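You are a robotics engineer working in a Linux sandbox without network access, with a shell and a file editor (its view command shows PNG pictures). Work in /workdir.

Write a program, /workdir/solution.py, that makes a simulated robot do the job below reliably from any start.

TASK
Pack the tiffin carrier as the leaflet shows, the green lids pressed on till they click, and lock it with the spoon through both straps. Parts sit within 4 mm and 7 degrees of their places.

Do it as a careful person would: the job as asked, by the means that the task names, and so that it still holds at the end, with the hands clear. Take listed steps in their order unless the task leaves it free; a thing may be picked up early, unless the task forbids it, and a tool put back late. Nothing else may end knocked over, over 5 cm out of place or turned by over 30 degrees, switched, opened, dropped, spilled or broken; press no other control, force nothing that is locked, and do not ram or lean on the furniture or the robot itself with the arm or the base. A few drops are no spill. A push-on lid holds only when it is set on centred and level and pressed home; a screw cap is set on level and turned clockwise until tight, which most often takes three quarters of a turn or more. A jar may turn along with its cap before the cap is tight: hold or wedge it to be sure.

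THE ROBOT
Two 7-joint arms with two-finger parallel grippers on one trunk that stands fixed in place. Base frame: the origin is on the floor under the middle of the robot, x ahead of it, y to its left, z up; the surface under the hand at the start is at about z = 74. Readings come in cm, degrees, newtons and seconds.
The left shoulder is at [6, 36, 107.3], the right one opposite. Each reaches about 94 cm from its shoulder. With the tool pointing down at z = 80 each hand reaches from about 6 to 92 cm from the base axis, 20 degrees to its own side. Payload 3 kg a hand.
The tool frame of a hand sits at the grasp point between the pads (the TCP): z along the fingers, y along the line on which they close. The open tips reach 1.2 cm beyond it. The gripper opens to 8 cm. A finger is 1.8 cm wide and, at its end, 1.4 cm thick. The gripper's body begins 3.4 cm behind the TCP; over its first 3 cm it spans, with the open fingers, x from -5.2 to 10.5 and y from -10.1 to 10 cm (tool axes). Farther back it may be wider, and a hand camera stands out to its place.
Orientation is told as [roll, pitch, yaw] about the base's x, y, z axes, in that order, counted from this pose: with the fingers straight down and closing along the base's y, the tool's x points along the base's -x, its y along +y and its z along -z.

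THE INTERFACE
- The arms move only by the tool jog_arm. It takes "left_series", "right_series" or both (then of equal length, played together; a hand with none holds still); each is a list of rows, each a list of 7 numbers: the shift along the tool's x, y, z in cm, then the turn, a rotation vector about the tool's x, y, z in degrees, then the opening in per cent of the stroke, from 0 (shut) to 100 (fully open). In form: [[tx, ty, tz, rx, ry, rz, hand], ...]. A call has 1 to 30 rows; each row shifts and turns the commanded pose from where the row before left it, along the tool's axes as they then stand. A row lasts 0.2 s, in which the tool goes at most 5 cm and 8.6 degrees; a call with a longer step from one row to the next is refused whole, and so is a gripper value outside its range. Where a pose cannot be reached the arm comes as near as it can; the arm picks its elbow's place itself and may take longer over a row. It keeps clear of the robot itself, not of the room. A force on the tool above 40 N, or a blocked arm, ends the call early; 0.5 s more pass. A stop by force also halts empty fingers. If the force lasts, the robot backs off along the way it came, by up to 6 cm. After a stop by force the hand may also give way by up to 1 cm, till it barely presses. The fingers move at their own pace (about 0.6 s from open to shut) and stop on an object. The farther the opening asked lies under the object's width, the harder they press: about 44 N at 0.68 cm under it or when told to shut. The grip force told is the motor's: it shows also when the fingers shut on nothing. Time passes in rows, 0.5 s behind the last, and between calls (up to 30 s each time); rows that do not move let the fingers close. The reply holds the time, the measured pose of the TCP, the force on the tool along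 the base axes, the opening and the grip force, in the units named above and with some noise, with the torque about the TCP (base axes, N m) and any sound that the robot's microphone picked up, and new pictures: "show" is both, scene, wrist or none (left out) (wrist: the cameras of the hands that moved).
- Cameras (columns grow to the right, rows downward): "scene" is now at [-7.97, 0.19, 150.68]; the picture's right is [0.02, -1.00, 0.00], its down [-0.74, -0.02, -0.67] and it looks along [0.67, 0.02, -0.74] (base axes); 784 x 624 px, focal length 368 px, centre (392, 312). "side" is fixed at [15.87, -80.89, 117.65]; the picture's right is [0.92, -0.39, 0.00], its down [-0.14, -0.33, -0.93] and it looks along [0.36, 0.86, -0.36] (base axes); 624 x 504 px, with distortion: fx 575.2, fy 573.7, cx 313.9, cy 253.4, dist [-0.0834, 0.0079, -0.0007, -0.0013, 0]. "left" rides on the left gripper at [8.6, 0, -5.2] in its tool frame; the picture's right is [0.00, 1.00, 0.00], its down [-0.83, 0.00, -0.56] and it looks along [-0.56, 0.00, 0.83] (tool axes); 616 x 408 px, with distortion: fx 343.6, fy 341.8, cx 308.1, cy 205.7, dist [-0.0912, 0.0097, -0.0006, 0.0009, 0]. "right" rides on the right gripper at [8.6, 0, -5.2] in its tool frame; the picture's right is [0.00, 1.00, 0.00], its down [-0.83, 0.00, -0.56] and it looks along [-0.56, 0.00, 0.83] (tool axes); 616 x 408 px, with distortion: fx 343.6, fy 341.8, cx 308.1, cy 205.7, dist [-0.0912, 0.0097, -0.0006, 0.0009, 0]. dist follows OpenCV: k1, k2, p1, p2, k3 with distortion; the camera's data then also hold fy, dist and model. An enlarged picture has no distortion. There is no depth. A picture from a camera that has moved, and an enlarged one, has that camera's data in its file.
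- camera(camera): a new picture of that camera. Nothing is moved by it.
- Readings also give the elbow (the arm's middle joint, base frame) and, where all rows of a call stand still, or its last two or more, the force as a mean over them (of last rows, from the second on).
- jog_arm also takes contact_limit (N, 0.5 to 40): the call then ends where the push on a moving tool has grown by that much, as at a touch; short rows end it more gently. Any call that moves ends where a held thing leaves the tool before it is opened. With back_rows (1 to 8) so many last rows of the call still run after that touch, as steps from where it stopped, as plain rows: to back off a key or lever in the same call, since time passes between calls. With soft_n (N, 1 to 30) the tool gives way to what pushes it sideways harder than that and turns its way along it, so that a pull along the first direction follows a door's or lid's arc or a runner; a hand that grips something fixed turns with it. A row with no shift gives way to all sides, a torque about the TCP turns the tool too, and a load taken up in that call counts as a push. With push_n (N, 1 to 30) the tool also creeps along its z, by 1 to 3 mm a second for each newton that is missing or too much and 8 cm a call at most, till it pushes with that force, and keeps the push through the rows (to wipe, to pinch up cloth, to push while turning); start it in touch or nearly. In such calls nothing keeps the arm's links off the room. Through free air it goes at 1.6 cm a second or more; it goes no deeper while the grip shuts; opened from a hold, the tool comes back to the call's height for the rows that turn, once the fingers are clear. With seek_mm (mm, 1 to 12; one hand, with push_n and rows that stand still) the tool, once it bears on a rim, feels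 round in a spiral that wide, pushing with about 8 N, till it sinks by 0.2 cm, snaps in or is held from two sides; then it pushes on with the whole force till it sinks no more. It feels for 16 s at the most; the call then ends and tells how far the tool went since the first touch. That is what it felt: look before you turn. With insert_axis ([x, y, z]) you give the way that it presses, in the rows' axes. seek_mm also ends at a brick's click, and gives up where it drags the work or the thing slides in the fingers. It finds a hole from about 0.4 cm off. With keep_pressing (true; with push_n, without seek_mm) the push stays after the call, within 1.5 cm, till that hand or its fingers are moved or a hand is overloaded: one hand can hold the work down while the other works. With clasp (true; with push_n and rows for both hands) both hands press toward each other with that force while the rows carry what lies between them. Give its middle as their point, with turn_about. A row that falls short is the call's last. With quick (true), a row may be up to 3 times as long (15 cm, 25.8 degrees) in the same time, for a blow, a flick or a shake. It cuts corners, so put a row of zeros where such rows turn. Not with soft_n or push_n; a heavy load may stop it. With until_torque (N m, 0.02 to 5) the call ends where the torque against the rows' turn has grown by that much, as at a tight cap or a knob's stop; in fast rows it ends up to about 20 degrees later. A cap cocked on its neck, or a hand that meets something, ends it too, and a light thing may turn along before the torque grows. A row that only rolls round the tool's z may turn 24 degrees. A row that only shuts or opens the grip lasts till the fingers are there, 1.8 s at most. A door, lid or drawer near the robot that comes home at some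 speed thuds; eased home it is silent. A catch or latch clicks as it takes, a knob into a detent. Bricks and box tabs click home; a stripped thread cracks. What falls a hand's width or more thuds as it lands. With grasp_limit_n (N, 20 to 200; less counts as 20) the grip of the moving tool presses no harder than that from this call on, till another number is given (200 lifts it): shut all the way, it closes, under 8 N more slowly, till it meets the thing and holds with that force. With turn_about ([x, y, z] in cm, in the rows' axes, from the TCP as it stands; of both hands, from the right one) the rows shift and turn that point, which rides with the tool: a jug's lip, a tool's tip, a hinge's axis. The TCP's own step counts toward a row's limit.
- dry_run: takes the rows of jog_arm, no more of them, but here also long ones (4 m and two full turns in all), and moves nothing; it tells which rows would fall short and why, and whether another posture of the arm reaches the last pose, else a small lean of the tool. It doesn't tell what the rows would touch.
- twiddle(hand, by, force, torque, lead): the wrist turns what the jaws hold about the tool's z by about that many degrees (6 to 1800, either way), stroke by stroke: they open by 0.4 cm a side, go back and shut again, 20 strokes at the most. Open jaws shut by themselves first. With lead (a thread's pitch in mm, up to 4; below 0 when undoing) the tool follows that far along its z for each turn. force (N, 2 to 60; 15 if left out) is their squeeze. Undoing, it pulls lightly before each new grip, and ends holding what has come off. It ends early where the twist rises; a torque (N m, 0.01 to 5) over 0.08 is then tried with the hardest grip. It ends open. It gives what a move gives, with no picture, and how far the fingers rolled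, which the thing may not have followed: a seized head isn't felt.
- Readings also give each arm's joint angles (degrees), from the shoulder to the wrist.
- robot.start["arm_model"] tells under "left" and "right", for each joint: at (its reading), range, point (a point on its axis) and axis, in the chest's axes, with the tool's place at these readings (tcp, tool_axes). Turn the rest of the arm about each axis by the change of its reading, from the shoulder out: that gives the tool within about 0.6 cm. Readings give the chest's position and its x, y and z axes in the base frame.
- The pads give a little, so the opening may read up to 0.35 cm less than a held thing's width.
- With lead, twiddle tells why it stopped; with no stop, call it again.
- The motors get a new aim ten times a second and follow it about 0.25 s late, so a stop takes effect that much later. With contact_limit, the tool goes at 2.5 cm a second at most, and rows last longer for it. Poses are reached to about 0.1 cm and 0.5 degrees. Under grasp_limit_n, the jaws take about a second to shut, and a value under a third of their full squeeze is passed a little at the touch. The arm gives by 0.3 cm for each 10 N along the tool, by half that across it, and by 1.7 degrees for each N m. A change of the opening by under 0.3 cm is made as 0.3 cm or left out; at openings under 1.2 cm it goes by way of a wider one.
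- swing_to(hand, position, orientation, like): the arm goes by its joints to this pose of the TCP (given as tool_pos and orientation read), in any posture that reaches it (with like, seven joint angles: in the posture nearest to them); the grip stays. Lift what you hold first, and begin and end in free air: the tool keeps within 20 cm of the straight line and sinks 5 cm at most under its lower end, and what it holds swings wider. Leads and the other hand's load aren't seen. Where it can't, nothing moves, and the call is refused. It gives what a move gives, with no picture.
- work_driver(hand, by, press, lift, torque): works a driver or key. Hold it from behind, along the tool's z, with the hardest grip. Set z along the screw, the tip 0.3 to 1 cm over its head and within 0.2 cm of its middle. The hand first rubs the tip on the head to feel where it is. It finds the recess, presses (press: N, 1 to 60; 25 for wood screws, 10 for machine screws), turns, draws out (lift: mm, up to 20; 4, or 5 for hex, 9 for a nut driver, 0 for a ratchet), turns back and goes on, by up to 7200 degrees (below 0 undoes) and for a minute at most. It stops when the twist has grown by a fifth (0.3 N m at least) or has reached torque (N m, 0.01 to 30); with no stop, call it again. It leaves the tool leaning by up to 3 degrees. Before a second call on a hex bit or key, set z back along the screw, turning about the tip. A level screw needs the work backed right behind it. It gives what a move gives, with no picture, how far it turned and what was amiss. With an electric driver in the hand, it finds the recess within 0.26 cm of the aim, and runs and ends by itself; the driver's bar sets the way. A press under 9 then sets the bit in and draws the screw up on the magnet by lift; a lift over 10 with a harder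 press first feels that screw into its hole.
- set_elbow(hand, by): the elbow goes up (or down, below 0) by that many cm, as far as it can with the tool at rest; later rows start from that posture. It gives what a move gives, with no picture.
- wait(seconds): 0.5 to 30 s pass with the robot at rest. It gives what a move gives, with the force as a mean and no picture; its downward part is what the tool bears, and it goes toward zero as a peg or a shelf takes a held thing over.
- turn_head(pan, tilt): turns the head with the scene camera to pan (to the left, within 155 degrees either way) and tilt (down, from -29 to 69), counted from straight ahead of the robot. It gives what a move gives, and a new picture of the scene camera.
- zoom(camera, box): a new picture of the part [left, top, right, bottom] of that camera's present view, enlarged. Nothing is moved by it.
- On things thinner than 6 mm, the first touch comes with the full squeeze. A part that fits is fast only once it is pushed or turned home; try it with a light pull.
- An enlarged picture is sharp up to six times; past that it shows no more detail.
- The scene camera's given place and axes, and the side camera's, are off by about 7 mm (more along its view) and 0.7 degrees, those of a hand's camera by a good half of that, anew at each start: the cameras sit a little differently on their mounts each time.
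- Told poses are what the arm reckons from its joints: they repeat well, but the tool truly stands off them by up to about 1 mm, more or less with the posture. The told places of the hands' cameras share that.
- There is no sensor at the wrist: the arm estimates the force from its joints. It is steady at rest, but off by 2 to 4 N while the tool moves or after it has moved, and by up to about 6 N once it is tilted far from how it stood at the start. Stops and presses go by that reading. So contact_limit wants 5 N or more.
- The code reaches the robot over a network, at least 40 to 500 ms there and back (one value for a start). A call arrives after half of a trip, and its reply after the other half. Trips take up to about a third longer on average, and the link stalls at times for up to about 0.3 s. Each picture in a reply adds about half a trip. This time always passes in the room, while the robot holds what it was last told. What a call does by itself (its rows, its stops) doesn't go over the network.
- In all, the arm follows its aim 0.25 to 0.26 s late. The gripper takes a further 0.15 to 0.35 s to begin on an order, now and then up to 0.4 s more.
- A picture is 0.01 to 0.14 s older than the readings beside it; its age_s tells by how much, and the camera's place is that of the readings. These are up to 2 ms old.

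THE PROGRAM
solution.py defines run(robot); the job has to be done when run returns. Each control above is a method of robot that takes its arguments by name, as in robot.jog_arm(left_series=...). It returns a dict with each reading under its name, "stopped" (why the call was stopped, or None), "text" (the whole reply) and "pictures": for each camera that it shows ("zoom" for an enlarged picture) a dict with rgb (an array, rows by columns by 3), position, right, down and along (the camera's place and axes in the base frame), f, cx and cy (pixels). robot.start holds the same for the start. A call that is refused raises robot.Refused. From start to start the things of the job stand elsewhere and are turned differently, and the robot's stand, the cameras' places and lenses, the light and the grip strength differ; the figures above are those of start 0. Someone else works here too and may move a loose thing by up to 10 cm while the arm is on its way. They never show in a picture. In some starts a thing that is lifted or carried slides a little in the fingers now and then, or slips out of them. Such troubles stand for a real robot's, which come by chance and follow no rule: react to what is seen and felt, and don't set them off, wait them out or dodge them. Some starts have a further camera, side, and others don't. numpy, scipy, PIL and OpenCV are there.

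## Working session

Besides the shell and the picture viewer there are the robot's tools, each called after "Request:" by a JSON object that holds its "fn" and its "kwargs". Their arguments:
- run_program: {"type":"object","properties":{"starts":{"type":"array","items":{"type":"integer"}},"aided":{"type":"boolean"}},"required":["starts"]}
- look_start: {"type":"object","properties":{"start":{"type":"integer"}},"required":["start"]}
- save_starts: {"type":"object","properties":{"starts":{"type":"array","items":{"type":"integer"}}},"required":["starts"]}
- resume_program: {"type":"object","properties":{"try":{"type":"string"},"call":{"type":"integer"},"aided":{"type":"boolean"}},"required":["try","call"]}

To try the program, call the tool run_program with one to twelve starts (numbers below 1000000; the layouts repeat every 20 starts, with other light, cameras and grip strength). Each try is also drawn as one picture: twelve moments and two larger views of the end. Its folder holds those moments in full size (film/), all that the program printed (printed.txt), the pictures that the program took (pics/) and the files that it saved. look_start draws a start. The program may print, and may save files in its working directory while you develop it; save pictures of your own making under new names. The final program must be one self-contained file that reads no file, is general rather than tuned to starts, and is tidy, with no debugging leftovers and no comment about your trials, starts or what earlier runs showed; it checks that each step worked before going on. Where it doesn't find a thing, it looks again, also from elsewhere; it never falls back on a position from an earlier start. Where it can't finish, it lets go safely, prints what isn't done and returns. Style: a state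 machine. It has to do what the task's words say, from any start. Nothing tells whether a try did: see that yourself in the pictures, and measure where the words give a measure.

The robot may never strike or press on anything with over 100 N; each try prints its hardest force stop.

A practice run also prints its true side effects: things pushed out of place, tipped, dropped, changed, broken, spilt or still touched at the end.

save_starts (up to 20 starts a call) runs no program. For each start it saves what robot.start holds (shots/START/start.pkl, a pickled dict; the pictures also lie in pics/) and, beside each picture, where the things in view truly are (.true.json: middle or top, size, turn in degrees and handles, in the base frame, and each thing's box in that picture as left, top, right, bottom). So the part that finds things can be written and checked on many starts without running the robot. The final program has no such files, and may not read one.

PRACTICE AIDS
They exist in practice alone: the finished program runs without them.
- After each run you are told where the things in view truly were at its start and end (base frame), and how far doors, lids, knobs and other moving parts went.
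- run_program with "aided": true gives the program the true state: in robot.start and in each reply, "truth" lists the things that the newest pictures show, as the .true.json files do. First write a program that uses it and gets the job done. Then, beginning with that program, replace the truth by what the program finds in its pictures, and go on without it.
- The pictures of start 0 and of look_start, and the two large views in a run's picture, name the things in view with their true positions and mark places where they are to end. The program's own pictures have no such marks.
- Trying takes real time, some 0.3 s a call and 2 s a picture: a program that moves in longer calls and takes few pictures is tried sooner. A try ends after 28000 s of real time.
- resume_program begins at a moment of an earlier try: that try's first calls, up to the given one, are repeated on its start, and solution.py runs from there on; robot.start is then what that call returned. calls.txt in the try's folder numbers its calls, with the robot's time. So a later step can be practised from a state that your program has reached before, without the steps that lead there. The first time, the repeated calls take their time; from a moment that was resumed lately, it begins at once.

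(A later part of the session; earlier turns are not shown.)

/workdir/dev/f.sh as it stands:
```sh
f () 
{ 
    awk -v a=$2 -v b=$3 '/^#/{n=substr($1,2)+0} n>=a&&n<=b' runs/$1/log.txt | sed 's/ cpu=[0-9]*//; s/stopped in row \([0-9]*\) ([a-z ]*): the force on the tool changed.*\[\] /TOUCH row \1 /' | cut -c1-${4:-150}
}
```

Request:
{"fn": "run_program", "kwargs": {"starts": [40,41,42,43,44,45,46,47,48,49,50,51]}}

```text
start 40: the program ran to its end; ended at 1196 s after 570 calls; force stops 0; side effects: none; picture: runs/026_start40/film.png
truly, at the start (base frame, cm): tiffin carrier frame middle [61.7, 0.0, 83.3], turned 105.0 degrees; rice tin middle [46.0, 21.1, 77.0], turned -93.0 degrees; small inner plate middle [64.0, -34.5, 75.2], turned -90.0 degrees; empty tiffin tin middle [46.8, 37.5, 77.0], turned -93.0 degrees; empty tiffin tin middle [63.9, 20.8, 77.0], turned -77.0 degrees; tiffin lid middle [62.9, 39.1, 75.6], turned -175.0 degrees; tiffin handle middle [65.8, -18.9, 77.3], turned -90.0 degrees; long locking spoon middle [43.3, -25.8, 75.7], turned -90.0 degrees; chutney pot middle [50.3, -14.7, 75.7], turned -90.0 degrees; small white idli middle [51.8, -29.7, 75.5], turned -90.0 degrees; chutney pot middle [50.3, -22.2, 75.7], turned -90.0 degrees; small white idli middle [51.8, -37.2, 75.5], turned -90.0 degrees; green pot lid middle [58.1, -14.7, 74.9], turned -90.0 degrees; green pot lid middle [73.5, -23.9, 74.5], turned -95.0 degrees; tin tray middle [54.2, 28.9, 74.7], turned -93.0 degrees; lunch tray middle [54.8, -25.7, 74.9], turned -90.0 degrees
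truly, at the end (base frame, cm): tiffin carrier frame middle [61.7, 0.0, 83.3], turned 105.0 degrees; rice tin middle [61.7, 0.1, 77.0], turned -75.0 degrees; small inner plate middle [61.6, 0.2, 78.0], turned -41.0 degrees; empty tiffin tin middle [61.6, 0.1, 81.6], turned 105.0 degrees; empty tiffin tin middle [61.7, 0.1, 86.2], turned -75.0 degrees; tiffin lid middle [61.7, 0.1, 89.4], turned 35.0 degrees; tiffin handle middle [61.6, 0.0, 93.7], turned -75.0 degrees; long locking spoon middle [62.2, -2.1, 91.1], turned -75.0 degrees; chutney pot middle [62.3, -2.3, 80.9], turned -89.0 degrees; small white idli middle [61.0, 2.6, 85.3], turned 135.0 degrees; chutney pot middle [60.8, 2.5, 80.9], turned -61.0 degrees; small white idli middle [62.3, -2.4, 85.3], turned -75.0 degrees; green pot lid middle [60.8, 2.5, 82.2], turned -120.0 degrees; green pot lid middle [62.3, -2.3, 82.3], turned 8.0 degrees; yellow t-shirt middle [60.4, 76.7, 76.8], its own corners (two of the hem, then the upper outer ends) [[58.1, 71.6, 74.1], [52.6, 81.8, 74.2], [52.2, 81.1, 74.2], [65.1, 74.3, 74.1]], the middle of its top edge [66.2, 81.5, 74.5], 19% lying open
recover chutney pot #197; search chutney pot #199; The carrier is packed and locked.
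t=1195 cpu=121 calls=570

start 41: the program ran to its end; ended at 1049 s after 596 calls; force stops 0; side effects: none; picture: runs/026_start41/film.png
truly, at the start (base frame, cm): tiffin carrier frame middle [55.1, -2.6, 83.3], turned -175.0 degrees; rice tin middle [43.0, 14.4, 77.0], turned -89.0 degrees; small inner plate middle [59.0, -39.5, 75.2], turned -90.0 degrees; empty tiffin tin middle [42.7, 30.8, 77.0], turned -89.0 degrees; empty tiffin tin middle [58.6, 14.7, 77.0], turned -89.0 degrees; tiffin lid middle [58.3, 31.1, 75.6], turned -89.0 degrees; tiffin handle middle [60.8, -23.9, 77.3], turned -90.0 degrees; long locking spoon middle [38.3, -30.8, 75.7], turned -90.0 degrees; chutney pot middle [45.3, -19.7, 75.7], turned -90.0 degrees; small white idli middle [46.8, -34.7, 75.5], turned -90.0 degrees; chutney pot middle [71.6, -34.5, 75.3], turned 140.0 degrees; small white idli middle [46.8, -42.2, 75.5], turned -90.0 degrees; green pot lid middle [53.1, -19.7, 74.9], turned -90.0 degrees; green pot lid middle [53.4, -30.2, 74.9], turned -113.0 degrees; lunch tray middle [49.8, -30.7, 74.9], turned -90.0 degrees; tin tray middle [50.7, 22.8, 74.7], turned -89.0 degrees
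truly, at the end (base frame, cm): tiffin carrier frame middle [55.1, -2.5, 83.3], turned -174.0 degrees; rice tin middle [55.2, -2.5, 77.0], turned 5.0 degrees; small inner plate middle [55.2, -2.4, 78.0], turned -145.0 degrees; empty tiffin tin middle [55.2, -2.5, 86.2], turned 6.0 degrees; empty tiffin tin middle [55.2, -2.5, 81.6], turned -174.0 degrees; tiffin lid middle [55.2, -2.5, 89.4], turned 66.0 degrees; tiffin handle middle [55.1, -2.4, 93.7], turned -174.0 degrees; long locking spoon middle [53.0, -2.6, 91.1], turned -174.0 degrees; chutney pot middle [57.7, -2.3, 80.9], turned -5.0 degrees; small white idli middle [57.8, -2.2, 85.3], turned 35.0 degrees; chutney pot middle [52.7, -2.7, 80.9], turned -140.0 degrees; small white idli middle [52.7, -2.8, 85.3], turned -175.0 degrees; green pot lid middle [57.7, -2.3, 82.2], turned -9.0 degrees; green pot lid middle [52.7, -2.7, 82.3], turned 82.0 degrees; yellow t-shirt middle [55.4, 71.7, 76.8], its own corners (two of the hem, then the upper outer ends) [[53.1, 66.6, 74.1], [47.6, 76.8, 74.2], [47.2, 76.1, 74.2], [60.1, 69.3, 74.1]], the middle of its top edge [61.2, 76.5, 74.5], 19% lying open
The carrier is packed and locked.
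t=1049 cpu=118 calls=596

start 42: the program ran to its end; ended at 1139 s after 579 calls; force stops 0; side effects: none; picture: runs/026_start42/film.png
truly, at the start (base frame, cm): tiffin carrier frame middle [54.8, -4.2, 83.3], turned 79.0 degrees; rice tin middle [45.5, 16.1, 77.0], turned -95.0 degrees; small inner plate middle [63.0, -39.3, 75.2], turned -89.0 degrees; empty tiffin tin middle [46.9, 32.4, 77.0], turned -95.0 degrees; empty tiffin tin middle [61.0, 14.7, 77.0], turned -95.0 degrees; tiffin lid middle [60.5, 32.8, 75.6], turned 98.0 degrees; tiffin handle middle [64.5, -23.7, 77.3], turned -89.0 degrees; long locking spoon middle [42.2, -31.0, 75.7], turned -89.0 degrees; chutney pot middle [49.0, -19.7, 75.7], turned -89.0 degrees; small white idli middle [50.7, -34.7, 75.5], turned -89.0 degrees; chutney pot middle [54.8, -27.1, 75.7], turned 32.0 degrees; small white idli middle [50.9, -42.2, 75.5], turned -89.0 degrees; green pot lid middle [56.8, -19.6, 74.9], turned -89.0 degrees; green pot lid middle [74.8, -31.0, 74.5], turned 60.0 degrees; lunch tray middle [53.7, -30.7, 74.9], turned -89.0 degrees; tin tray middle [53.9, 23.6, 74.7], turned -95.0 degrees
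truly, at the end (base frame, cm): tiffin carrier frame middle [54.7, -4.0, 83.3], turned 79.0 degrees; rice tin middle [54.6, -4.0, 77.0], turned -101.0 degrees; small inner plate middle [54.6, -3.9, 78.0], turned -70.0 degrees; empty tiffin tin middle [54.6, -3.9, 81.6], turned 79.0 degrees; empty tiffin tin middle [54.6, -4.0, 86.2], turned -101.0 degrees; tiffin lid middle [54.6, -4.1, 89.4], turned -64.0 degrees; tiffin handle middle [54.6, -3.9, 93.7], turned -101.0 degrees; long locking spoon middle [54.2, -6.0, 91.1], turned -101.0 degrees; chutney pot middle [55.1, -1.3, 80.9], turned -115.0 degrees; small white idli middle [55.1, -1.6, 85.3], turned 50.0 degrees; chutney pot middle [54.0, -6.3, 80.9], turned 50.0 degrees; small white idli middle [54.1, -6.6, 85.3], turned -100.0 degrees; green pot lid middle [54.0, -6.3, 82.2], turned 36.0 degrees; green pot lid middle [55.1, -1.3, 82.2], turned 123.0 degrees; yellow t-shirt middle [60.4, 71.7, 76.8], its own corners (two of the hem, then the upper outer ends) [[58.1, 66.6, 74.1], [52.6, 76.8, 74.2], [52.2, 76.1, 74.2], [65.1, 69.3, 74.1]], the middle of its top edge [66.2, 76.5, 74.5], 19% lying open
The carrier is packed and locked.
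t=1138 cpu=123 calls=579

start 43: the program ran to its end; ended at 1210 s after 596 calls; force stops 0; side effects: none; picture: runs/026_start43/film.png
truly, at the start (base frame, cm): tiffin carrier frame middle [50.1, -17.9, 83.3], turned 94.0 degrees; rice tin middle [36.5, 2.4, 77.0], turned -93.0 degrees; small inner plate middle [54.0, -54.5, 75.2], turned -90.0 degrees; empty tiffin tin middle [37.3, 18.8, 77.0], turned -93.0 degrees; empty tiffin tin middle [52.1, 1.6, 77.0], turned -93.0 degrees; tiffin lid middle [52.8, 18.0, 75.6], turned -93.0 degrees; tiffin handle middle [57.3, -39.7, 77.3], turned -103.0 degrees; long locking spoon middle [33.3, -45.8, 75.7], turned -90.0 degrees; chutney pot middle [40.3, -34.7, 75.7], turned -90.0 degrees; small white idli middle [44.0, -50.6, 75.5], turned -179.0 degrees; chutney pot middle [40.3, -42.2, 75.7], turned -90.0 degrees; small white idli middle [41.8, -57.2, 75.5], turned -90.0 degrees; green pot lid middle [48.1, -34.7, 74.9], turned -90.0 degrees; green pot lid middle [48.7, -43.2, 74.9], turned -70.0 degrees; lunch tray middle [44.8, -45.7, 74.9], turned -90.0 degrees; tin tray middle [44.7, 10.2, 74.7], turned -93.0 degrees
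truly, at the end (base frame, cm): tiffin carrier frame middle [50.2, -17.9, 83.3], turned 95.0 degrees; rice tin middle [50.2, -17.9, 77.0], turned -85.0 degrees; small inner plate middle [50.3, -17.9, 78.0], turned 125.0 degrees; empty tiffin tin middle [50.2, -18.0, 86.2], turned -85.0 degrees; empty tiffin tin middle [50.2, -17.9, 81.6], turned -85.0 degrees; tiffin lid middle [50.2, -18.0, 89.4], turned 166.0 degrees; tiffin handle middle [50.2, -18.0, 93.7], turned -84.0 degrees; long locking spoon middle [33.3, -45.8, 75.7], turned -90.0 degrees; chutney pot middle [50.3, -20.5, 80.9], turned -99.0 degrees; small white idli middle [50.4, -20.7, 85.3], turned -162.0 degrees; chutney pot middle [50.1, -15.4, 80.9], turned -146.0 degrees; small white idli middle [50.0, -15.4, 85.3], turned -85.0 degrees; green pot lid middle [50.3, -20.5, 82.2], turned 65.0 degrees; green pot lid middle [50.1, -15.4, 82.3], turned -35.0 degrees; yellow t-shirt middle [50.4, 56.7, 76.8], its own corners (two of the hem, then the upper outer ends) [[48.1, 51.6, 74.1], [42.6, 61.8, 74.2], [42.2, 61.1, 74.2], [55.1, 54.3, 74.1]], the middle of its top edge [56.2, 61.5, 74.5], 19% lying open; lunch tray middle [44.8, -45.7, 74.9], turned -90.0 degrees
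unjam empty tin #358; give_up spoon #596; Not done: spoon
t=1125 cpu=176 calls=596

start 44: the program ran to its end; ended at 1109 s after 578 calls; force stops 0; side effects: none; picture: runs/026_start44/film.png
truly, at the start (base frame, cm): tiffin carrier frame middle [67.5, 0.6, 83.3], turned -91.0 degrees; rice tin middle [51.3, 20.1, 77.0], turned -93.0 degrees; small inner plate middle [69.1, -34.7, 75.2], turned -92.0 degrees; empty tiffin tin middle [52.0, 36.4, 77.0], turned -93.0 degrees; empty tiffin tin middle [67.0, 18.3, 77.0], turned -21.0 degrees; tiffin lid middle [69.8, 36.8, 75.6], turned -168.0 degrees; tiffin handle middle [72.2, -20.1, 77.3], turned 71.0 degrees; long locking spoon middle [48.7, -25.3, 75.7], turned -92.0 degrees; chutney pot middle [56.1, -14.4, 75.7], turned -92.0 degrees; small white idli middle [59.0, -29.2, 75.5], turned -83.0 degrees; chutney pot middle [55.9, -21.9, 75.7], turned -92.0 degrees; small white idli middle [56.8, -36.9, 75.5], turned -92.0 degrees; green pot lid middle [63.9, -14.7, 74.9], turned -92.0 degrees; green pot lid middle [63.7, -22.2, 74.9], turned -92.0 degrees; lunch tray middle [60.2, -25.6, 74.9], turned -92.0 degrees; tin tray middle [59.4, 27.9, 74.7], turned -93.0 degrees
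truly, at the end (base frame, cm): tiffin carrier frame middle [67.5, 0.6, 83.3], turned -92.0 degrees; rice tin middle [67.5, 0.6, 77.0], turned -92.0 degrees; small inner plate middle [67.4, 0.4, 78.0], turned 115.0 degrees; empty tiffin tin middle [67.5, 0.6, 81.6], turned 87.0 degrees; empty tiffin tin middle [67.5, 0.6, 86.2], turned 87.0 degrees; tiffin lid middle [67.5, 0.6, 89.4], turned -125.0 degrees; tiffin handle middle [67.5, 0.6, 93.7], turned 87.0 degrees; long locking spoon middle [67.4, -1.4, 91.1], turned -93.0 degrees; chutney pot middle [67.6, 3.2, 80.9], turned -79.0 degrees; small white idli middle [67.5, 3.1, 85.3], turned 139.0 degrees; chutney pot middle [67.3, -1.9, 80.9], turned 9.0 degrees; small white idli middle [67.4, -2.0, 85.3], turned -94.0 degrees; green pot lid middle [67.3, -1.9, 82.2], turned 54.0 degrees; green pot lid middle [67.6, 3.2, 82.2], turned 39.0 degrees
The carrier is packed and locked.
t=1109 cpu=123 calls=578

start 45: the program ran to its end; ended at 1139 s after 583 calls; force stops 0; side effects: none; picture: runs/026_start45/film.png
truly, at the start (base frame, cm): tiffin carrier frame middle [46.8, -14.8, 83.3], turned 135.0 degrees; rice tin middle [42.0, 4.1, 77.0], turned -90.0 degrees; small inner plate middle [59.0, -49.5, 75.2], turned -90.0 degrees; empty tiffin tin middle [42.0, 20.5, 77.0], turned -90.0 degrees; empty tiffin tin middle [57.6, 4.1, 77.0], turned -90.0 degrees; tiffin lid middle [59.4, 22.7, 75.6], turned 2.0 degrees; tiffin handle middle [60.8, -33.9, 77.3], turned -90.0 degrees; long locking spoon middle [38.3, -40.8, 75.7], turned -90.0 degrees; chutney pot middle [45.3, -29.7, 75.7], turned -90.0 degrees; small white idli middle [46.8, -44.7, 75.5], turned -90.0 degrees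; chutney pot middle [45.3, -37.2, 75.7], turned -90.0 degrees; small white idli middle [46.8, -52.2, 75.5], turned -90.0 degrees; green pot lid middle [53.1, -29.7, 74.9], turned -90.0 degrees; green pot lid middle [54.8, -39.0, 74.9], turned 171.0 degrees; lunch tray middle [49.8, -40.7, 74.9], turned -90.0 degrees; tiffin leaflet middle [77.2, -24.6, 87.3], turned -90.0 degrees
truly, at the end (base frame, cm): tiffin carrier frame middle [46.8, -14.7, 83.3], turned 134.0 degrees; rice tin middle [46.8, -14.7, 77.0], turned 134.0 degrees; small inner plate middle [46.9, -14.7, 78.0], turned -179.0 degrees; empty tiffin tin middle [46.8, -14.7, 86.2], turned -46.0 degrees; empty tiffin tin middle [46.8, -14.7, 81.6], turned 134.0 degrees; tiffin lid middle [46.8, -14.6, 89.4], turned 30.0 degrees; tiffin handle middle [46.8, -14.7, 93.7], turned -46.0 degrees; long locking spoon middle [48.3, -16.3, 91.1], turned -46.0 degrees; chutney pot middle [48.6, -16.5, 80.9], turned -61.0 degrees; small white idli middle [48.5, -16.5, 85.3], turned -31.0 degrees; chutney pot middle [45.1, -12.9, 80.9], turned 120.0 degrees; small white idli middle [45.1, -12.9, 85.3], turned 134.0 degrees; green pot lid middle [48.6, -16.5, 82.2], turned -61.0 degrees; green pot lid middle [45.1, -12.9, 82.3], turned -53.0 degrees; yellow t-shirt middle [55.4, 61.7, 76.8], its own corners (two of the hem, then the upper outer ends) [[53.1, 56.6, 74.1], [47.6, 66.8, 74.2], [47.2, 66.1, 74.2], [60.1, 59.3, 74.1]], the middle of its top edge [61.2, 66.5, 74.5], 19% lying open; lunch tray middle [49.8, -40.7, 74.9], turned -90.0 degrees
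search rice tin #44; The carrier is packed and locked.
t=1139 cpu=126 calls=583

start 46: the program ran to its end; ended at 1143 s after 628 calls; force stops 1, the hardest at 40 N; side effects: none; picture: runs/026_start46/film.png
truly, at the start (base frame, cm): tiffin carrier frame middle [53.8, -10.6, 83.3], turned 19.0 degrees; rice tin middle [37.4, 10.2, 77.0], turned -93.0 degrees; small inner plate middle [54.0, -44.5, 75.2], turned -90.0 degrees; empty tiffin tin middle [38.3, 26.5, 77.0], turned -93.0 degrees; empty tiffin tin middle [53.0, 9.3, 77.0], turned -93.0 degrees; tiffin lid middle [53.8, 25.7, 75.6], turned -93.0 degrees; tiffin handle middle [55.8, -28.9, 77.3], turned -90.0 degrees; long locking spoon middle [33.3, -35.8, 75.7], turned -90.0 degrees; chutney pot middle [40.3, -24.7, 75.7], turned -90.0 degrees; small white idli middle [41.8, -39.7, 75.5], turned -90.0 degrees; chutney pot middle [40.3, -32.2, 75.7], turned -90.0 degrees; small white idli middle [41.8, -47.2, 75.5], turned -90.0 degrees; green pot lid middle [48.1, -24.7, 74.9], turned -90.0 degrees; green pot lid middle [48.1, -32.2, 74.9], turned -90.0 degrees; lunch tray middle [44.8, -35.7, 74.9], turned -90.0 degrees; tin tray middle [45.6, 17.9, 74.7], turned -93.0 degrees
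truly, at the end (base frame, cm): tiffin carrier frame middle [53.8, -10.5, 83.3], turned 20.0 degrees; rice tin middle [53.8, -10.5, 77.0], turned -160.0 degrees; small inner plate middle [53.8, -10.5, 78.0], turned -128.0 degrees; empty tiffin tin middle [53.6, -10.5, 86.2], turned 20.0 degrees; empty tiffin tin middle [53.7, -10.4, 81.6], turned -160.0 degrees; tiffin lid middle [53.7, -10.5, 89.4], turned 61.0 degrees; tiffin handle middle [53.7, -10.4, 93.7], turned -160.0 degrees; long locking spoon middle [33.3, -35.8, 75.7], turned -90.0 degrees; chutney pot middle [56.1, -9.4, 80.9], turned 5.0 degrees; small white idli middle [56.1, -9.7, 85.3], turned 64.0 degrees; chutney pot middle [51.2, -11.3, 80.9], turned -40.0 degrees; small white idli middle [51.3, -11.4, 85.3], turned 21.0 degrees; green pot lid middle [56.1, -9.4, 82.2], turned 5.0 degrees; green pot lid middle [51.2, -11.3, 82.2], turned 51.0 degrees; yellow t-shirt middle [50.4, 66.7, 76.8], its own corners (two of the hem, then the upper outer ends) [[48.1, 61.6, 74.1], [42.6, 71.8, 74.2], [42.2, 71.1, 74.2], [55.1, 64.3, 74.1]], the middle of its top edge [56.2, 71.5, 74.5], 19% lying open; lunch tray middle [44.8, -35.7, 74.9], turned -90.0 degrees
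give_up spoon #627; Not done: spoon
t=1143 cpu=123 calls=628

start 47: the program ran to its end; ended at 1065 s after 582 calls; force stops 0; side effects: none; picture: runs/026_start47/film.png
truly, at the start (base frame, cm): tiffin carrier frame middle [64.3, -4.4, 83.3], turned -7.0 degrees; rice tin middle [51.5, 17.2, 77.0], turned -94.0 degrees; small inner plate middle [67.5, -39.0, 75.2], turned -94.0 degrees; empty tiffin tin middle [52.5, 33.6, 77.0], turned -94.0 degrees; empty tiffin tin middle [66.6, 14.1, 77.0], turned -67.0 degrees; tiffin lid middle [68.1, 32.6, 75.6], turned -94.0 degrees; tiffin handle middle [70.5, -23.5, 77.3], turned -94.0 degrees; long locking spoon middle [47.5, -28.8, 75.7], turned -94.0 degrees; chutney pot middle [55.3, -18.2, 75.7], turned -94.0 degrees; small white idli middle [81.5, -38.2, 75.1], turned 1.0 degrees; chutney pot middle [55.9, -30.5, 75.7], turned 25.0 degrees; small white idli middle [55.1, -40.7, 75.5], turned -94.0 degrees; green pot lid middle [63.1, -18.8, 74.9], turned -94.0 degrees; green pot lid middle [62.5, -26.3, 74.9], turned -94.0 degrees; tin tray middle [59.8, 24.9, 74.7], turned -94.0 degrees; lunch tray middle [59.0, -29.5, 74.9], turned -94.0 degrees
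truly, at the end (base frame, cm): tiffin carrier frame middle [64.3, -4.2, 83.3], turned -9.0 degrees; rice tin middle [64.3, -4.3, 77.0], turned 171.0 degrees; small inner plate middle [64.2, -4.3, 78.0], turned 17.0 degrees; empty tiffin tin middle [64.2, -4.3, 81.6], turned 171.0 degrees; empty tiffin tin middle [64.2, -4.2, 86.2], turned -8.0 degrees; tiffin lid middle [64.2, -4.2, 89.4], turned -102.0 degrees; tiffin handle middle [64.2, -4.3, 93.7], turned 171.0 degrees; long locking spoon middle [62.1, -3.9, 91.1], turned 171.0 degrees; chutney pot middle [61.6, -3.9, 80.9], turned 153.0 degrees; small white idli middle [66.7, -4.6, 85.3], turned -8.0 degrees; chutney pot middle [66.6, -4.7, 80.9], turned 136.0 degrees; small white idli middle [61.8, -3.8, 85.3], turned 167.0 degrees; green pot lid middle [61.6, -3.9, 82.2], turned 152.0 degrees; green pot lid middle [66.6, -4.7, 82.2], turned -105.0 degrees
The carrier is packed and locked.
t=1065 cpu=125 calls=582

start 48: the program ran to its end; ended at 1228 s after 557 calls; force stops 0; side effects: none; picture: runs/026_start48/film.png
truly, at the start (base frame, cm): tiffin carrier frame middle [62.3, -6.0, 83.3], turned 21.0 degrees; rice tin middle [52.2, 14.0, 77.0], turned -92.0 degrees; small inner plate middle [69.0, -44.5, 75.2], turned -90.0 degrees; empty tiffin tin middle [52.9, 30.4, 77.0], turned -92.0 degrees; empty tiffin tin middle [67.7, 13.3, 77.0], turned -92.0 degrees; tiffin lid middle [68.9, 28.1, 75.6], turned 6.0 degrees; tiffin handle middle [70.8, -28.9, 77.3], turned -90.0 degrees; long locking spoon middle [48.3, -35.8, 75.7], turned -90.0 degrees; chutney pot middle [55.3, -24.7, 75.7], turned -90.0 degrees; small white idli middle [56.8, -39.7, 75.5], turned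 -90.0 degrees; chutney pot middle [80.7, -40.8, 75.3], turned 10.0 degrees; small white idli middle [56.8, -47.2, 75.5], turned -90.0 degrees; green pot lid middle [63.1, -24.7, 74.9], turned -90.0 degrees; green pot lid middle [63.1, -32.2, 74.9], turned -90.0 degrees; tin tray middle [60.3, 21.8, 74.7], turned -92.0 degrees; tiffin leaflet middle [89.9, -4.5, 87.3], turned -88.0 degrees
truly, at the end (base frame, cm): tiffin carrier frame middle [62.3, -6.0, 83.3], turned 20.0 degrees; rice tin middle [62.4, -5.9, 77.0], turned -160.0 degrees; small inner plate middle [62.4, -5.9, 78.0], turned -129.0 degrees; empty tiffin tin middle [62.3, -5.9, 81.6], turned 20.0 degrees; empty tiffin tin middle [62.3, -5.9, 86.2], turned -160.0 degrees; tiffin lid middle [62.2, -5.9, 89.4], turned 161.0 degrees; tiffin handle middle [62.3, -6.0, 93.7], turned -160.0 degrees; long locking spoon middle [60.2, -6.7, 91.1], turned -160.0 degrees; chutney pot middle [59.9, -6.7, 80.9], turned -174.0 degrees; small white idli middle [64.7, -5.0, 85.3], turned 50.0 degrees; chutney pot middle [64.6, -5.1, 80.9], turned 15.0 degrees; small white idli middle [59.9, -6.8, 85.3], turned -159.0 degrees; green pot lid middle [64.6, -5.1, 82.2], turned 5.0 degrees; green pot lid middle [60.0, -6.6, 82.3], turned 141.0 degrees
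The carrier is packed and locked.
t=1228 cpu=118 calls=557

start 49: the program ran to its end; ended at 1298 s after 677 calls; force stops 0; side effects: none; picture: runs/026_start49/film.png
truly, at the start (base frame, cm): tiffin carrier frame middle [63.1, -1.7, 83.3], turned 2.0 degrees; rice tin middle [46.4, 16.6, 77.0], turned -85.0 degrees; small inner plate middle [64.0, -39.5, 75.2], turned -90.0 degrees; empty tiffin tin middle [44.9, 33.0, 77.0], turned -85.0 degrees; empty tiffin tin middle [61.9, 18.0, 77.0], turned -85.0 degrees; tiffin lid middle [62.8, 33.6, 75.6], turned 22.0 degrees; tiffin handle middle [65.8, -23.9, 77.3], turned -90.0 degrees; long locking spoon middle [43.3, -30.8, 75.7], turned -90.0 degrees; chutney pot middle [50.3, -19.7, 75.7], turned -90.0 degrees; small white idli middle [76.0, -33.1, 75.1], turned -121.0 degrees; chutney pot middle [50.3, -27.2, 75.7], turned -90.0 degrees; small white idli middle [51.8, -42.2, 75.5], turned -90.0 degrees; green pot lid middle [58.1, -19.7, 74.9], turned -90.0 degrees; green pot lid middle [58.1, -27.2, 74.9], turned -90.0 degrees; lunch tray middle [54.8, -30.7, 74.9], turned -90.0 degrees; tin tray middle [53.4, 25.5, 74.7], turned -85.0 degrees
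truly, at the end (base frame, cm): tiffin carrier frame middle [63.4, -1.5, 83.3], turned 2.0 degrees; rice tin middle [63.4, -1.6, 77.0], turned -178.0 degrees; small inner plate middle [63.4, -1.5, 78.0], turned 27.0 degrees; empty tiffin tin middle [63.3, -1.5, 86.2], turned 2.0 degrees; empty tiffin tin middle [63.3, -1.5, 81.6], turned 2.0 degrees; tiffin lid middle [63.3, -1.5, 89.4], turned -20.0 degrees; tiffin handle middle [63.5, -1.4, 93.7], turned -178.0 degrees; long locking spoon middle [61.0, -1.5, 91.1], turned -178.0 degrees; chutney pot middle [60.7, -1.6, 80.9], turned 168.0 degrees; small white idli middle [60.7, -1.5, 85.3], turned -163.0 degrees; chutney pot middle [65.8, -1.5, 80.9], turned 125.0 degrees; small white idli middle [65.9, -1.3, 85.3], turned -4.0 degrees; green pot lid middle [65.8, -1.5, 82.2], turned -15.0 degrees; green pot lid middle [60.7, -1.6, 82.2], turned 105.0 degrees; yellow t-shirt middle [60.4, 71.7, 76.8], its own corners (two of the hem, then the upper outer ends) [[58.1, 66.6, 74.1], [52.6, 76.8, 74.2], [52.2, 76.1, 74.2], [65.1, 69.3, 74.1]], the middle of its top edge [66.2, 76.5, 74.5], 19% lying open
recover chutney pot #195; search chutney pot #197; unjam empty tin #404; set_aside idli #452; slide spoon #667; The carrier is packed and locked.
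t=1298 cpu=130 calls=677

start 50: the program ran to its end; ended at 1042 s after 498 calls; force stops 0; side effects: none; picture: runs/026_start50/film.png
truly, at the start (base frame, cm): tiffin carrier frame middle [50.5, -4.5, 83.3], turned -108.0 degrees; rice tin middle [37.0, 14.1, 77.0], turned -90.0 degrees; small inner plate middle [54.0, -39.5, 75.2], turned -90.0 degrees; empty tiffin tin middle [37.0, 30.5, 77.0], turned -90.0 degrees; empty tiffin tin middle [51.8, 17.2, 77.0], turned -94.0 degrees; tiffin lid middle [53.3, 32.9, 75.6], turned 110.0 degrees; tiffin handle middle [55.8, -23.9, 77.3], turned -90.0 degrees; long locking spoon middle [33.3, -30.8, 75.7], turned -90.0 degrees; chutney pot middle [40.3, -19.7, 75.7], turned -90.0 degrees; small white idli middle [41.8, -34.7, 75.5], turned -90.0 degrees; chutney pot middle [40.5, -25.6, 75.7], turned -171.0 degrees; small white idli middle [41.8, -42.2, 75.5], turned -90.0 degrees; green pot lid middle [48.1, -19.7, 74.9], turned -90.0 degrees; green pot lid middle [48.1, -27.2, 74.9], turned -90.0 degrees; lunch tray middle [44.8, -30.7, 74.9], turned -90.0 degrees; tiffin leaflet middle [76.5, -5.0, 87.3], turned -95.0 degrees
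truly, at the end (base frame, cm): tiffin carrier frame middle [50.5, -4.4, 83.3], turned -106.0 degrees; rice tin middle [50.5, -4.3, 77.0], turned -107.0 degrees; small inner plate middle [50.6, -4.3, 78.0], turned -76.0 degrees; empty tiffin tin middle [50.4, -4.3, 86.2], turned -107.0 degrees; empty tiffin tin middle [50.4, -4.2, 81.6], turned -106.0 degrees; tiffin lid middle [53.3, 32.9, 75.6], turned 110.0 degrees; tiffin handle middle [55.8, -23.9, 77.3], turned -90.0 degrees; long locking spoon middle [33.3, -30.8, 75.7], turned -90.0 degrees; chutney pot middle [51.3, -1.8, 80.9], turned -123.0 degrees; small white idli middle [51.1, -1.9, 85.3], turned 44.0 degrees; chutney pot middle [49.6, -6.6, 80.9], turned -134.0 degrees; small white idli middle [43.6, -8.9, 75.1], turned 8.0 degrees; green pot lid middle [51.2, -1.8, 82.3], turned -172.0 degrees; green pot lid middle [49.6, -6.6, 82.2], turned 103.0 degrees; yellow t-shirt middle [50.4, 71.7, 76.8], its own corners (two of the hem, then the upper outer ends) [[48.1, 66.6, 74.1], [42.6, 76.8, 74.2], [42.2, 76.1, 74.2], [55.1, 69.3, 74.1]], the middle of its top edge [56.2, 76.5, 74.5], 19% lying open
set_aside idli #437; search idli #448; give_up idli #498; Not done: idli, tiffin lid, handle, spoon
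t=969 cpu=144 calls=498

start 51: the program ran to its end; ended at 1126 s after 566 calls; force stops 0; side effects: none; picture: runs/026_start51/film.png
truly, at the start (base frame, cm): tiffin carrier frame middle [62.7, -3.0, 83.3], turned -162.0 degrees; rice tin middle [47.0, 14.1, 77.0], turned -90.0 degrees; small inner plate middle [65.4, -39.3, 75.2], turned -150.0 degrees; empty tiffin tin middle [47.0, 30.5, 77.0], turned -90.0 degrees; empty tiffin tin middle [62.6, 14.1, 77.0], turned -90.0 degrees; tiffin lid middle [60.4, 32.9, 75.6], turned -2.0 degrees; tiffin handle middle [65.8, -23.9, 77.3], turned -90.0 degrees; long locking spoon middle [43.3, -30.8, 75.7], turned -90.0 degrees; chutney pot middle [50.3, -19.7, 75.7], turned -90.0 degrees; small white idli middle [50.3, -35.1, 75.5], turned 11.0 degrees; chutney pot middle [50.3, -27.2, 75.7], turned -90.0 degrees; small white idli middle [51.8, -42.2, 75.5], turned -90.0 degrees; green pot lid middle [58.1, -19.7, 74.9], turned -90.0 degrees; green pot lid middle [58.1, -27.2, 74.9], turned -90.0 degrees; tin tray middle [54.8, 22.3, 74.7], turned -90.0 degrees; tiffin leaflet middle [86.4, -4.7, 87.3], turned -89.0 degrees
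truly, at the end (base frame, cm): tiffin carrier frame middle [62.7, -3.0, 83.3], turned -163.0 degrees; rice tin middle [62.7, -3.0, 77.0], turned 17.0 degrees; small inner plate middle [62.8, -2.9, 78.0], turned -73.0 degrees; empty tiffin tin middle [62.8, -3.0, 86.2], turned -164.0 degrees; empty tiffin tin middle [62.7, -3.0, 81.6], turned -164.0 degrees; tiffin lid middle [62.7, -3.1, 89.4], turned -59.0 degrees; tiffin handle middle [62.8, -3.1, 93.7], turned -163.0 degrees; long locking spoon middle [60.5, -3.7, 91.1], turned -164.0 degrees; chutney pot middle [60.3, -3.6, 80.9], turned -179.0 degrees; small white idli middle [60.3, -3.8, 85.3], turned -48.0 degrees; chutney pot middle [65.1, -2.4, 80.9], turned 131.0 degrees; small white idli middle [65.3, -2.2, 85.3], turned 16.0 degrees; green pot lid middle [60.3, -3.6, 82.2], turned -178.0 degrees; green pot lid middle [65.1, -2.4, 82.2], turned -59.0 degrees; yellow t-shirt middle [60.4, 71.7, 76.8], its own corners (two of the hem, then the upper outer ends) [[58.1, 66.6, 74.1], [52.6, 76.8, 74.2], [52.2, 76.1, 74.2], [65.1, 69.3, 74.1]], the middle of its top edge [66.2, 76.5, 74.5], 19% lying open
The carrier is packed and locked.
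t=1126 cpu=134 calls=566
```

```bash
cd /workdir && source dev/f.sh; grep -A14 -m1 "CHOOSE spoon" runs/026_start43/log.txt | cut -c1-170; echo ======; grep -A24 -m1 "CHOOSE spoon" runs/026_start46/log.txt | cut -c1-200; echo ======; f 026_start50 418 460 170
```

```text
#547 t=1121 cpu=110 CHOOSE spoon
#547 t=1121 cpu=110 SURVEY spoon
   find p102s leaflet [74.6,-21.2]  [0.65,0.62,0.39,0.36]
   find p102s lunch tray [44.6,10.5]  [0.64,0.63,0.63,0.6]
   find p102s tin tray [44.5,-44.5]  [0.79,0.79,0.78,0.35]
   find p103S carrier [50.2,-17.8]  [0.6,0.6,0.6,0.6]
   find p103S spoon [62.7,-2.3]  [0.5,0.49,0.44,0.43]
#552 t=1125 cpu=116 CHOOSE spoon
#552 t=1125 cpu=116 SURVEY spoon
   find p106s leaflet [74.6,-21.1]  [0.65,0.63,0.38,0.35]
   find p106s lunch tray [44.6,10.5]  [0.65,0.64,0.64,0.63]
   find p106s tin tray [44.4,-44.5]  [0.79,0.79,0.77,0.36]
   find p107S carrier [50.2,-17.8]  [0.6,0.6,0.6,0.6]
   find p107S spoon [62.7,-2.6]  [0.5,0.5,0.45,0.43]
#556 t=1125 cpu=122 CHOOSE spoon
======
#518 t=970 cpu=113 CHOOSE spoon
   plan right take 2.5 put 3.8 [33.3,-43.4,75.3] yaw 90 place [-9.7,0.0,16.78] 0
#518 t=970 cpu=113 APPROACH spoon
   loc p102r spoon L0.88 q0.88 n234 d [0.08,-0.0,0.0] -0.0  
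   travel miss 0.10 [33.0,-43.0,84.0] [34.0,-21.0,-66.0,173.0,-52.0,24.0,-72.0]
   loc p103r spoon L0.89 q0.89 n394 d [-0.01,0.01,-0.01] 0.0  
#524 t=982 cpu=114 GRASP spoon
#528 t=989 cpu=114 CHOOSE spoon
   plan right take 4.6 put 3.8 [33.3,-43.3,75.3] yaw 90 place [-9.7,0.0,16.78] 0
#528 t=989 cpu=114 APPROACH spoon
   loc p104r spoon L0.88 q0.88 n234 d [0.01,-0.0,0.01] 0.0  
   travel miss 0.16 [33.0,-43.0,84.0] [34.0,-21.0,-66.0,173.0,-52.0,25.0,-71.0]
   loc p105r spoon L0.89 q0.89 n395 d [0.0,-0.0,-0.01] -0.0  
#533 t=995 cpu=115 GRASP spoon
#537 t=1003 cpu=115 CHOOSE spoon
   plan right take 6.6 put 3.8 [33.3,-43.3,75.3] yaw 90 place [-9.7,0.0,16.78] 0
#537 t=1003 cpu=115 APPROACH spoon
   loc p106r spoon L0.89 q0.89 n234 d [0.0,0.05,0.01] -0.1  
   travel miss 0.13 [33.0,-43.0,84.0] [34.0,-21.0,-66.0,174.0,-52.0,24.0,-71.0]
   loc p107r spoon L0.90 q0.90 n396 d [0.01,-0.05,-0.01] 0.1  
#542 t=1009 cpu=115 GRASP spoon
#546 t=1016 cpu=115 CHOOSE spoon
   plan right take 8.6 put 3.8 [33.3,-43.3,75.3] yaw 90 place [-9.7,0.0,16.78] 0
#546 t=1016 cpu=116 APPROACH spoon
   loc p108r spoon L0.88 q0.88 n234 d [0.01,-0.02,0.01] -0.0  
======
#418 t=890 GRASP idli
   feel -0.02 miss 0.06 F [-0.9, 0.9, 1.0]
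   grip 4.75 4.79 0.0 F [-0.8, 0.9, 1.0]
   grip 4.43 4.4 0.1 F [-0.9, 0.9, 1.0]
   grip 4.43 4.4 0.1 F [-0.9, 1.0, 1.0]
   grip 4.7 4.7 0.2 F [-0.9, 1.0, 1.0]
   grip 4.38 4.4 0.0 F [-0.9, 1.0, 1.0]
   grip 4.38 4.4 0.1 F [-0.9, 1.0, 1.0]
   grip 4.65 4.7 0.2 F [-0.9, 1.0, 1.0]
   grip 4.33 4.34 1.2 F [-0.9, 1.0, 0.9]
   grip 4.33 4.34 0.7 F [-0.9, 1.0, 0.8]
   grip 4.6000000000000005 4.65 0.0 F [-0.9, 1.0, 1.0]
   grip 4.28 4.31 1.3 F [-0.8, 0.9, 1.3]
   grip 4.28 4.31 1.9 F [-0.8, 0.9, 1.3]
#433 t=914 LIFT idli
#434 t=916 CARRY idli
     #436 jog_arm  ['heard: thud'] F [-0.2, 0.7, -1.7] [44.98, -1.37, 103.04]
   free ['p83r'] idli L0.03 d [0.0,-0.23,-0.41] [0.0,0.0,0.0] 
#437 t=925 SET_ASIDE idli
   feel -0.04 miss 0.08 F [-0.2, 0.5, -0.9]
   grip 6.0 6.05 0.1 F [-0.2, 0.5, -0.5]
#443 t=945 CHOOSE idli
   plan right take 0.3 put 7.4 [41.9,-42.3,74.4] yaw -90 place [-2.73,0.01,10.2] 0
#443 t=945 APPROACH idli
   loc p84r idli L0.03 q0.08 n45 d [1.38,2.42,-0.02] 0.0  NOT FOUND
   find p84r idli [0.17,0.15,0.15,0.15]
   loc p84r spoon L0.83 q0.83 n160 d [-0.01,0.02,-0.0] 0.0  
   loc p85r idli L0.03 q0.08 n97 d [1.36,2.28,-0.02] 0.0  NOT FOUND
#448 t=952 CHOOSE idli
#448 t=952 SEARCH idli
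   find p86r idli [0.22,0.14,0.08]
   find p87r idli [0.14,0.13,0.1,0.1]
   find p89S idli [43.5,-8.9]  [0.8,0.77,0.76,0.22]
```

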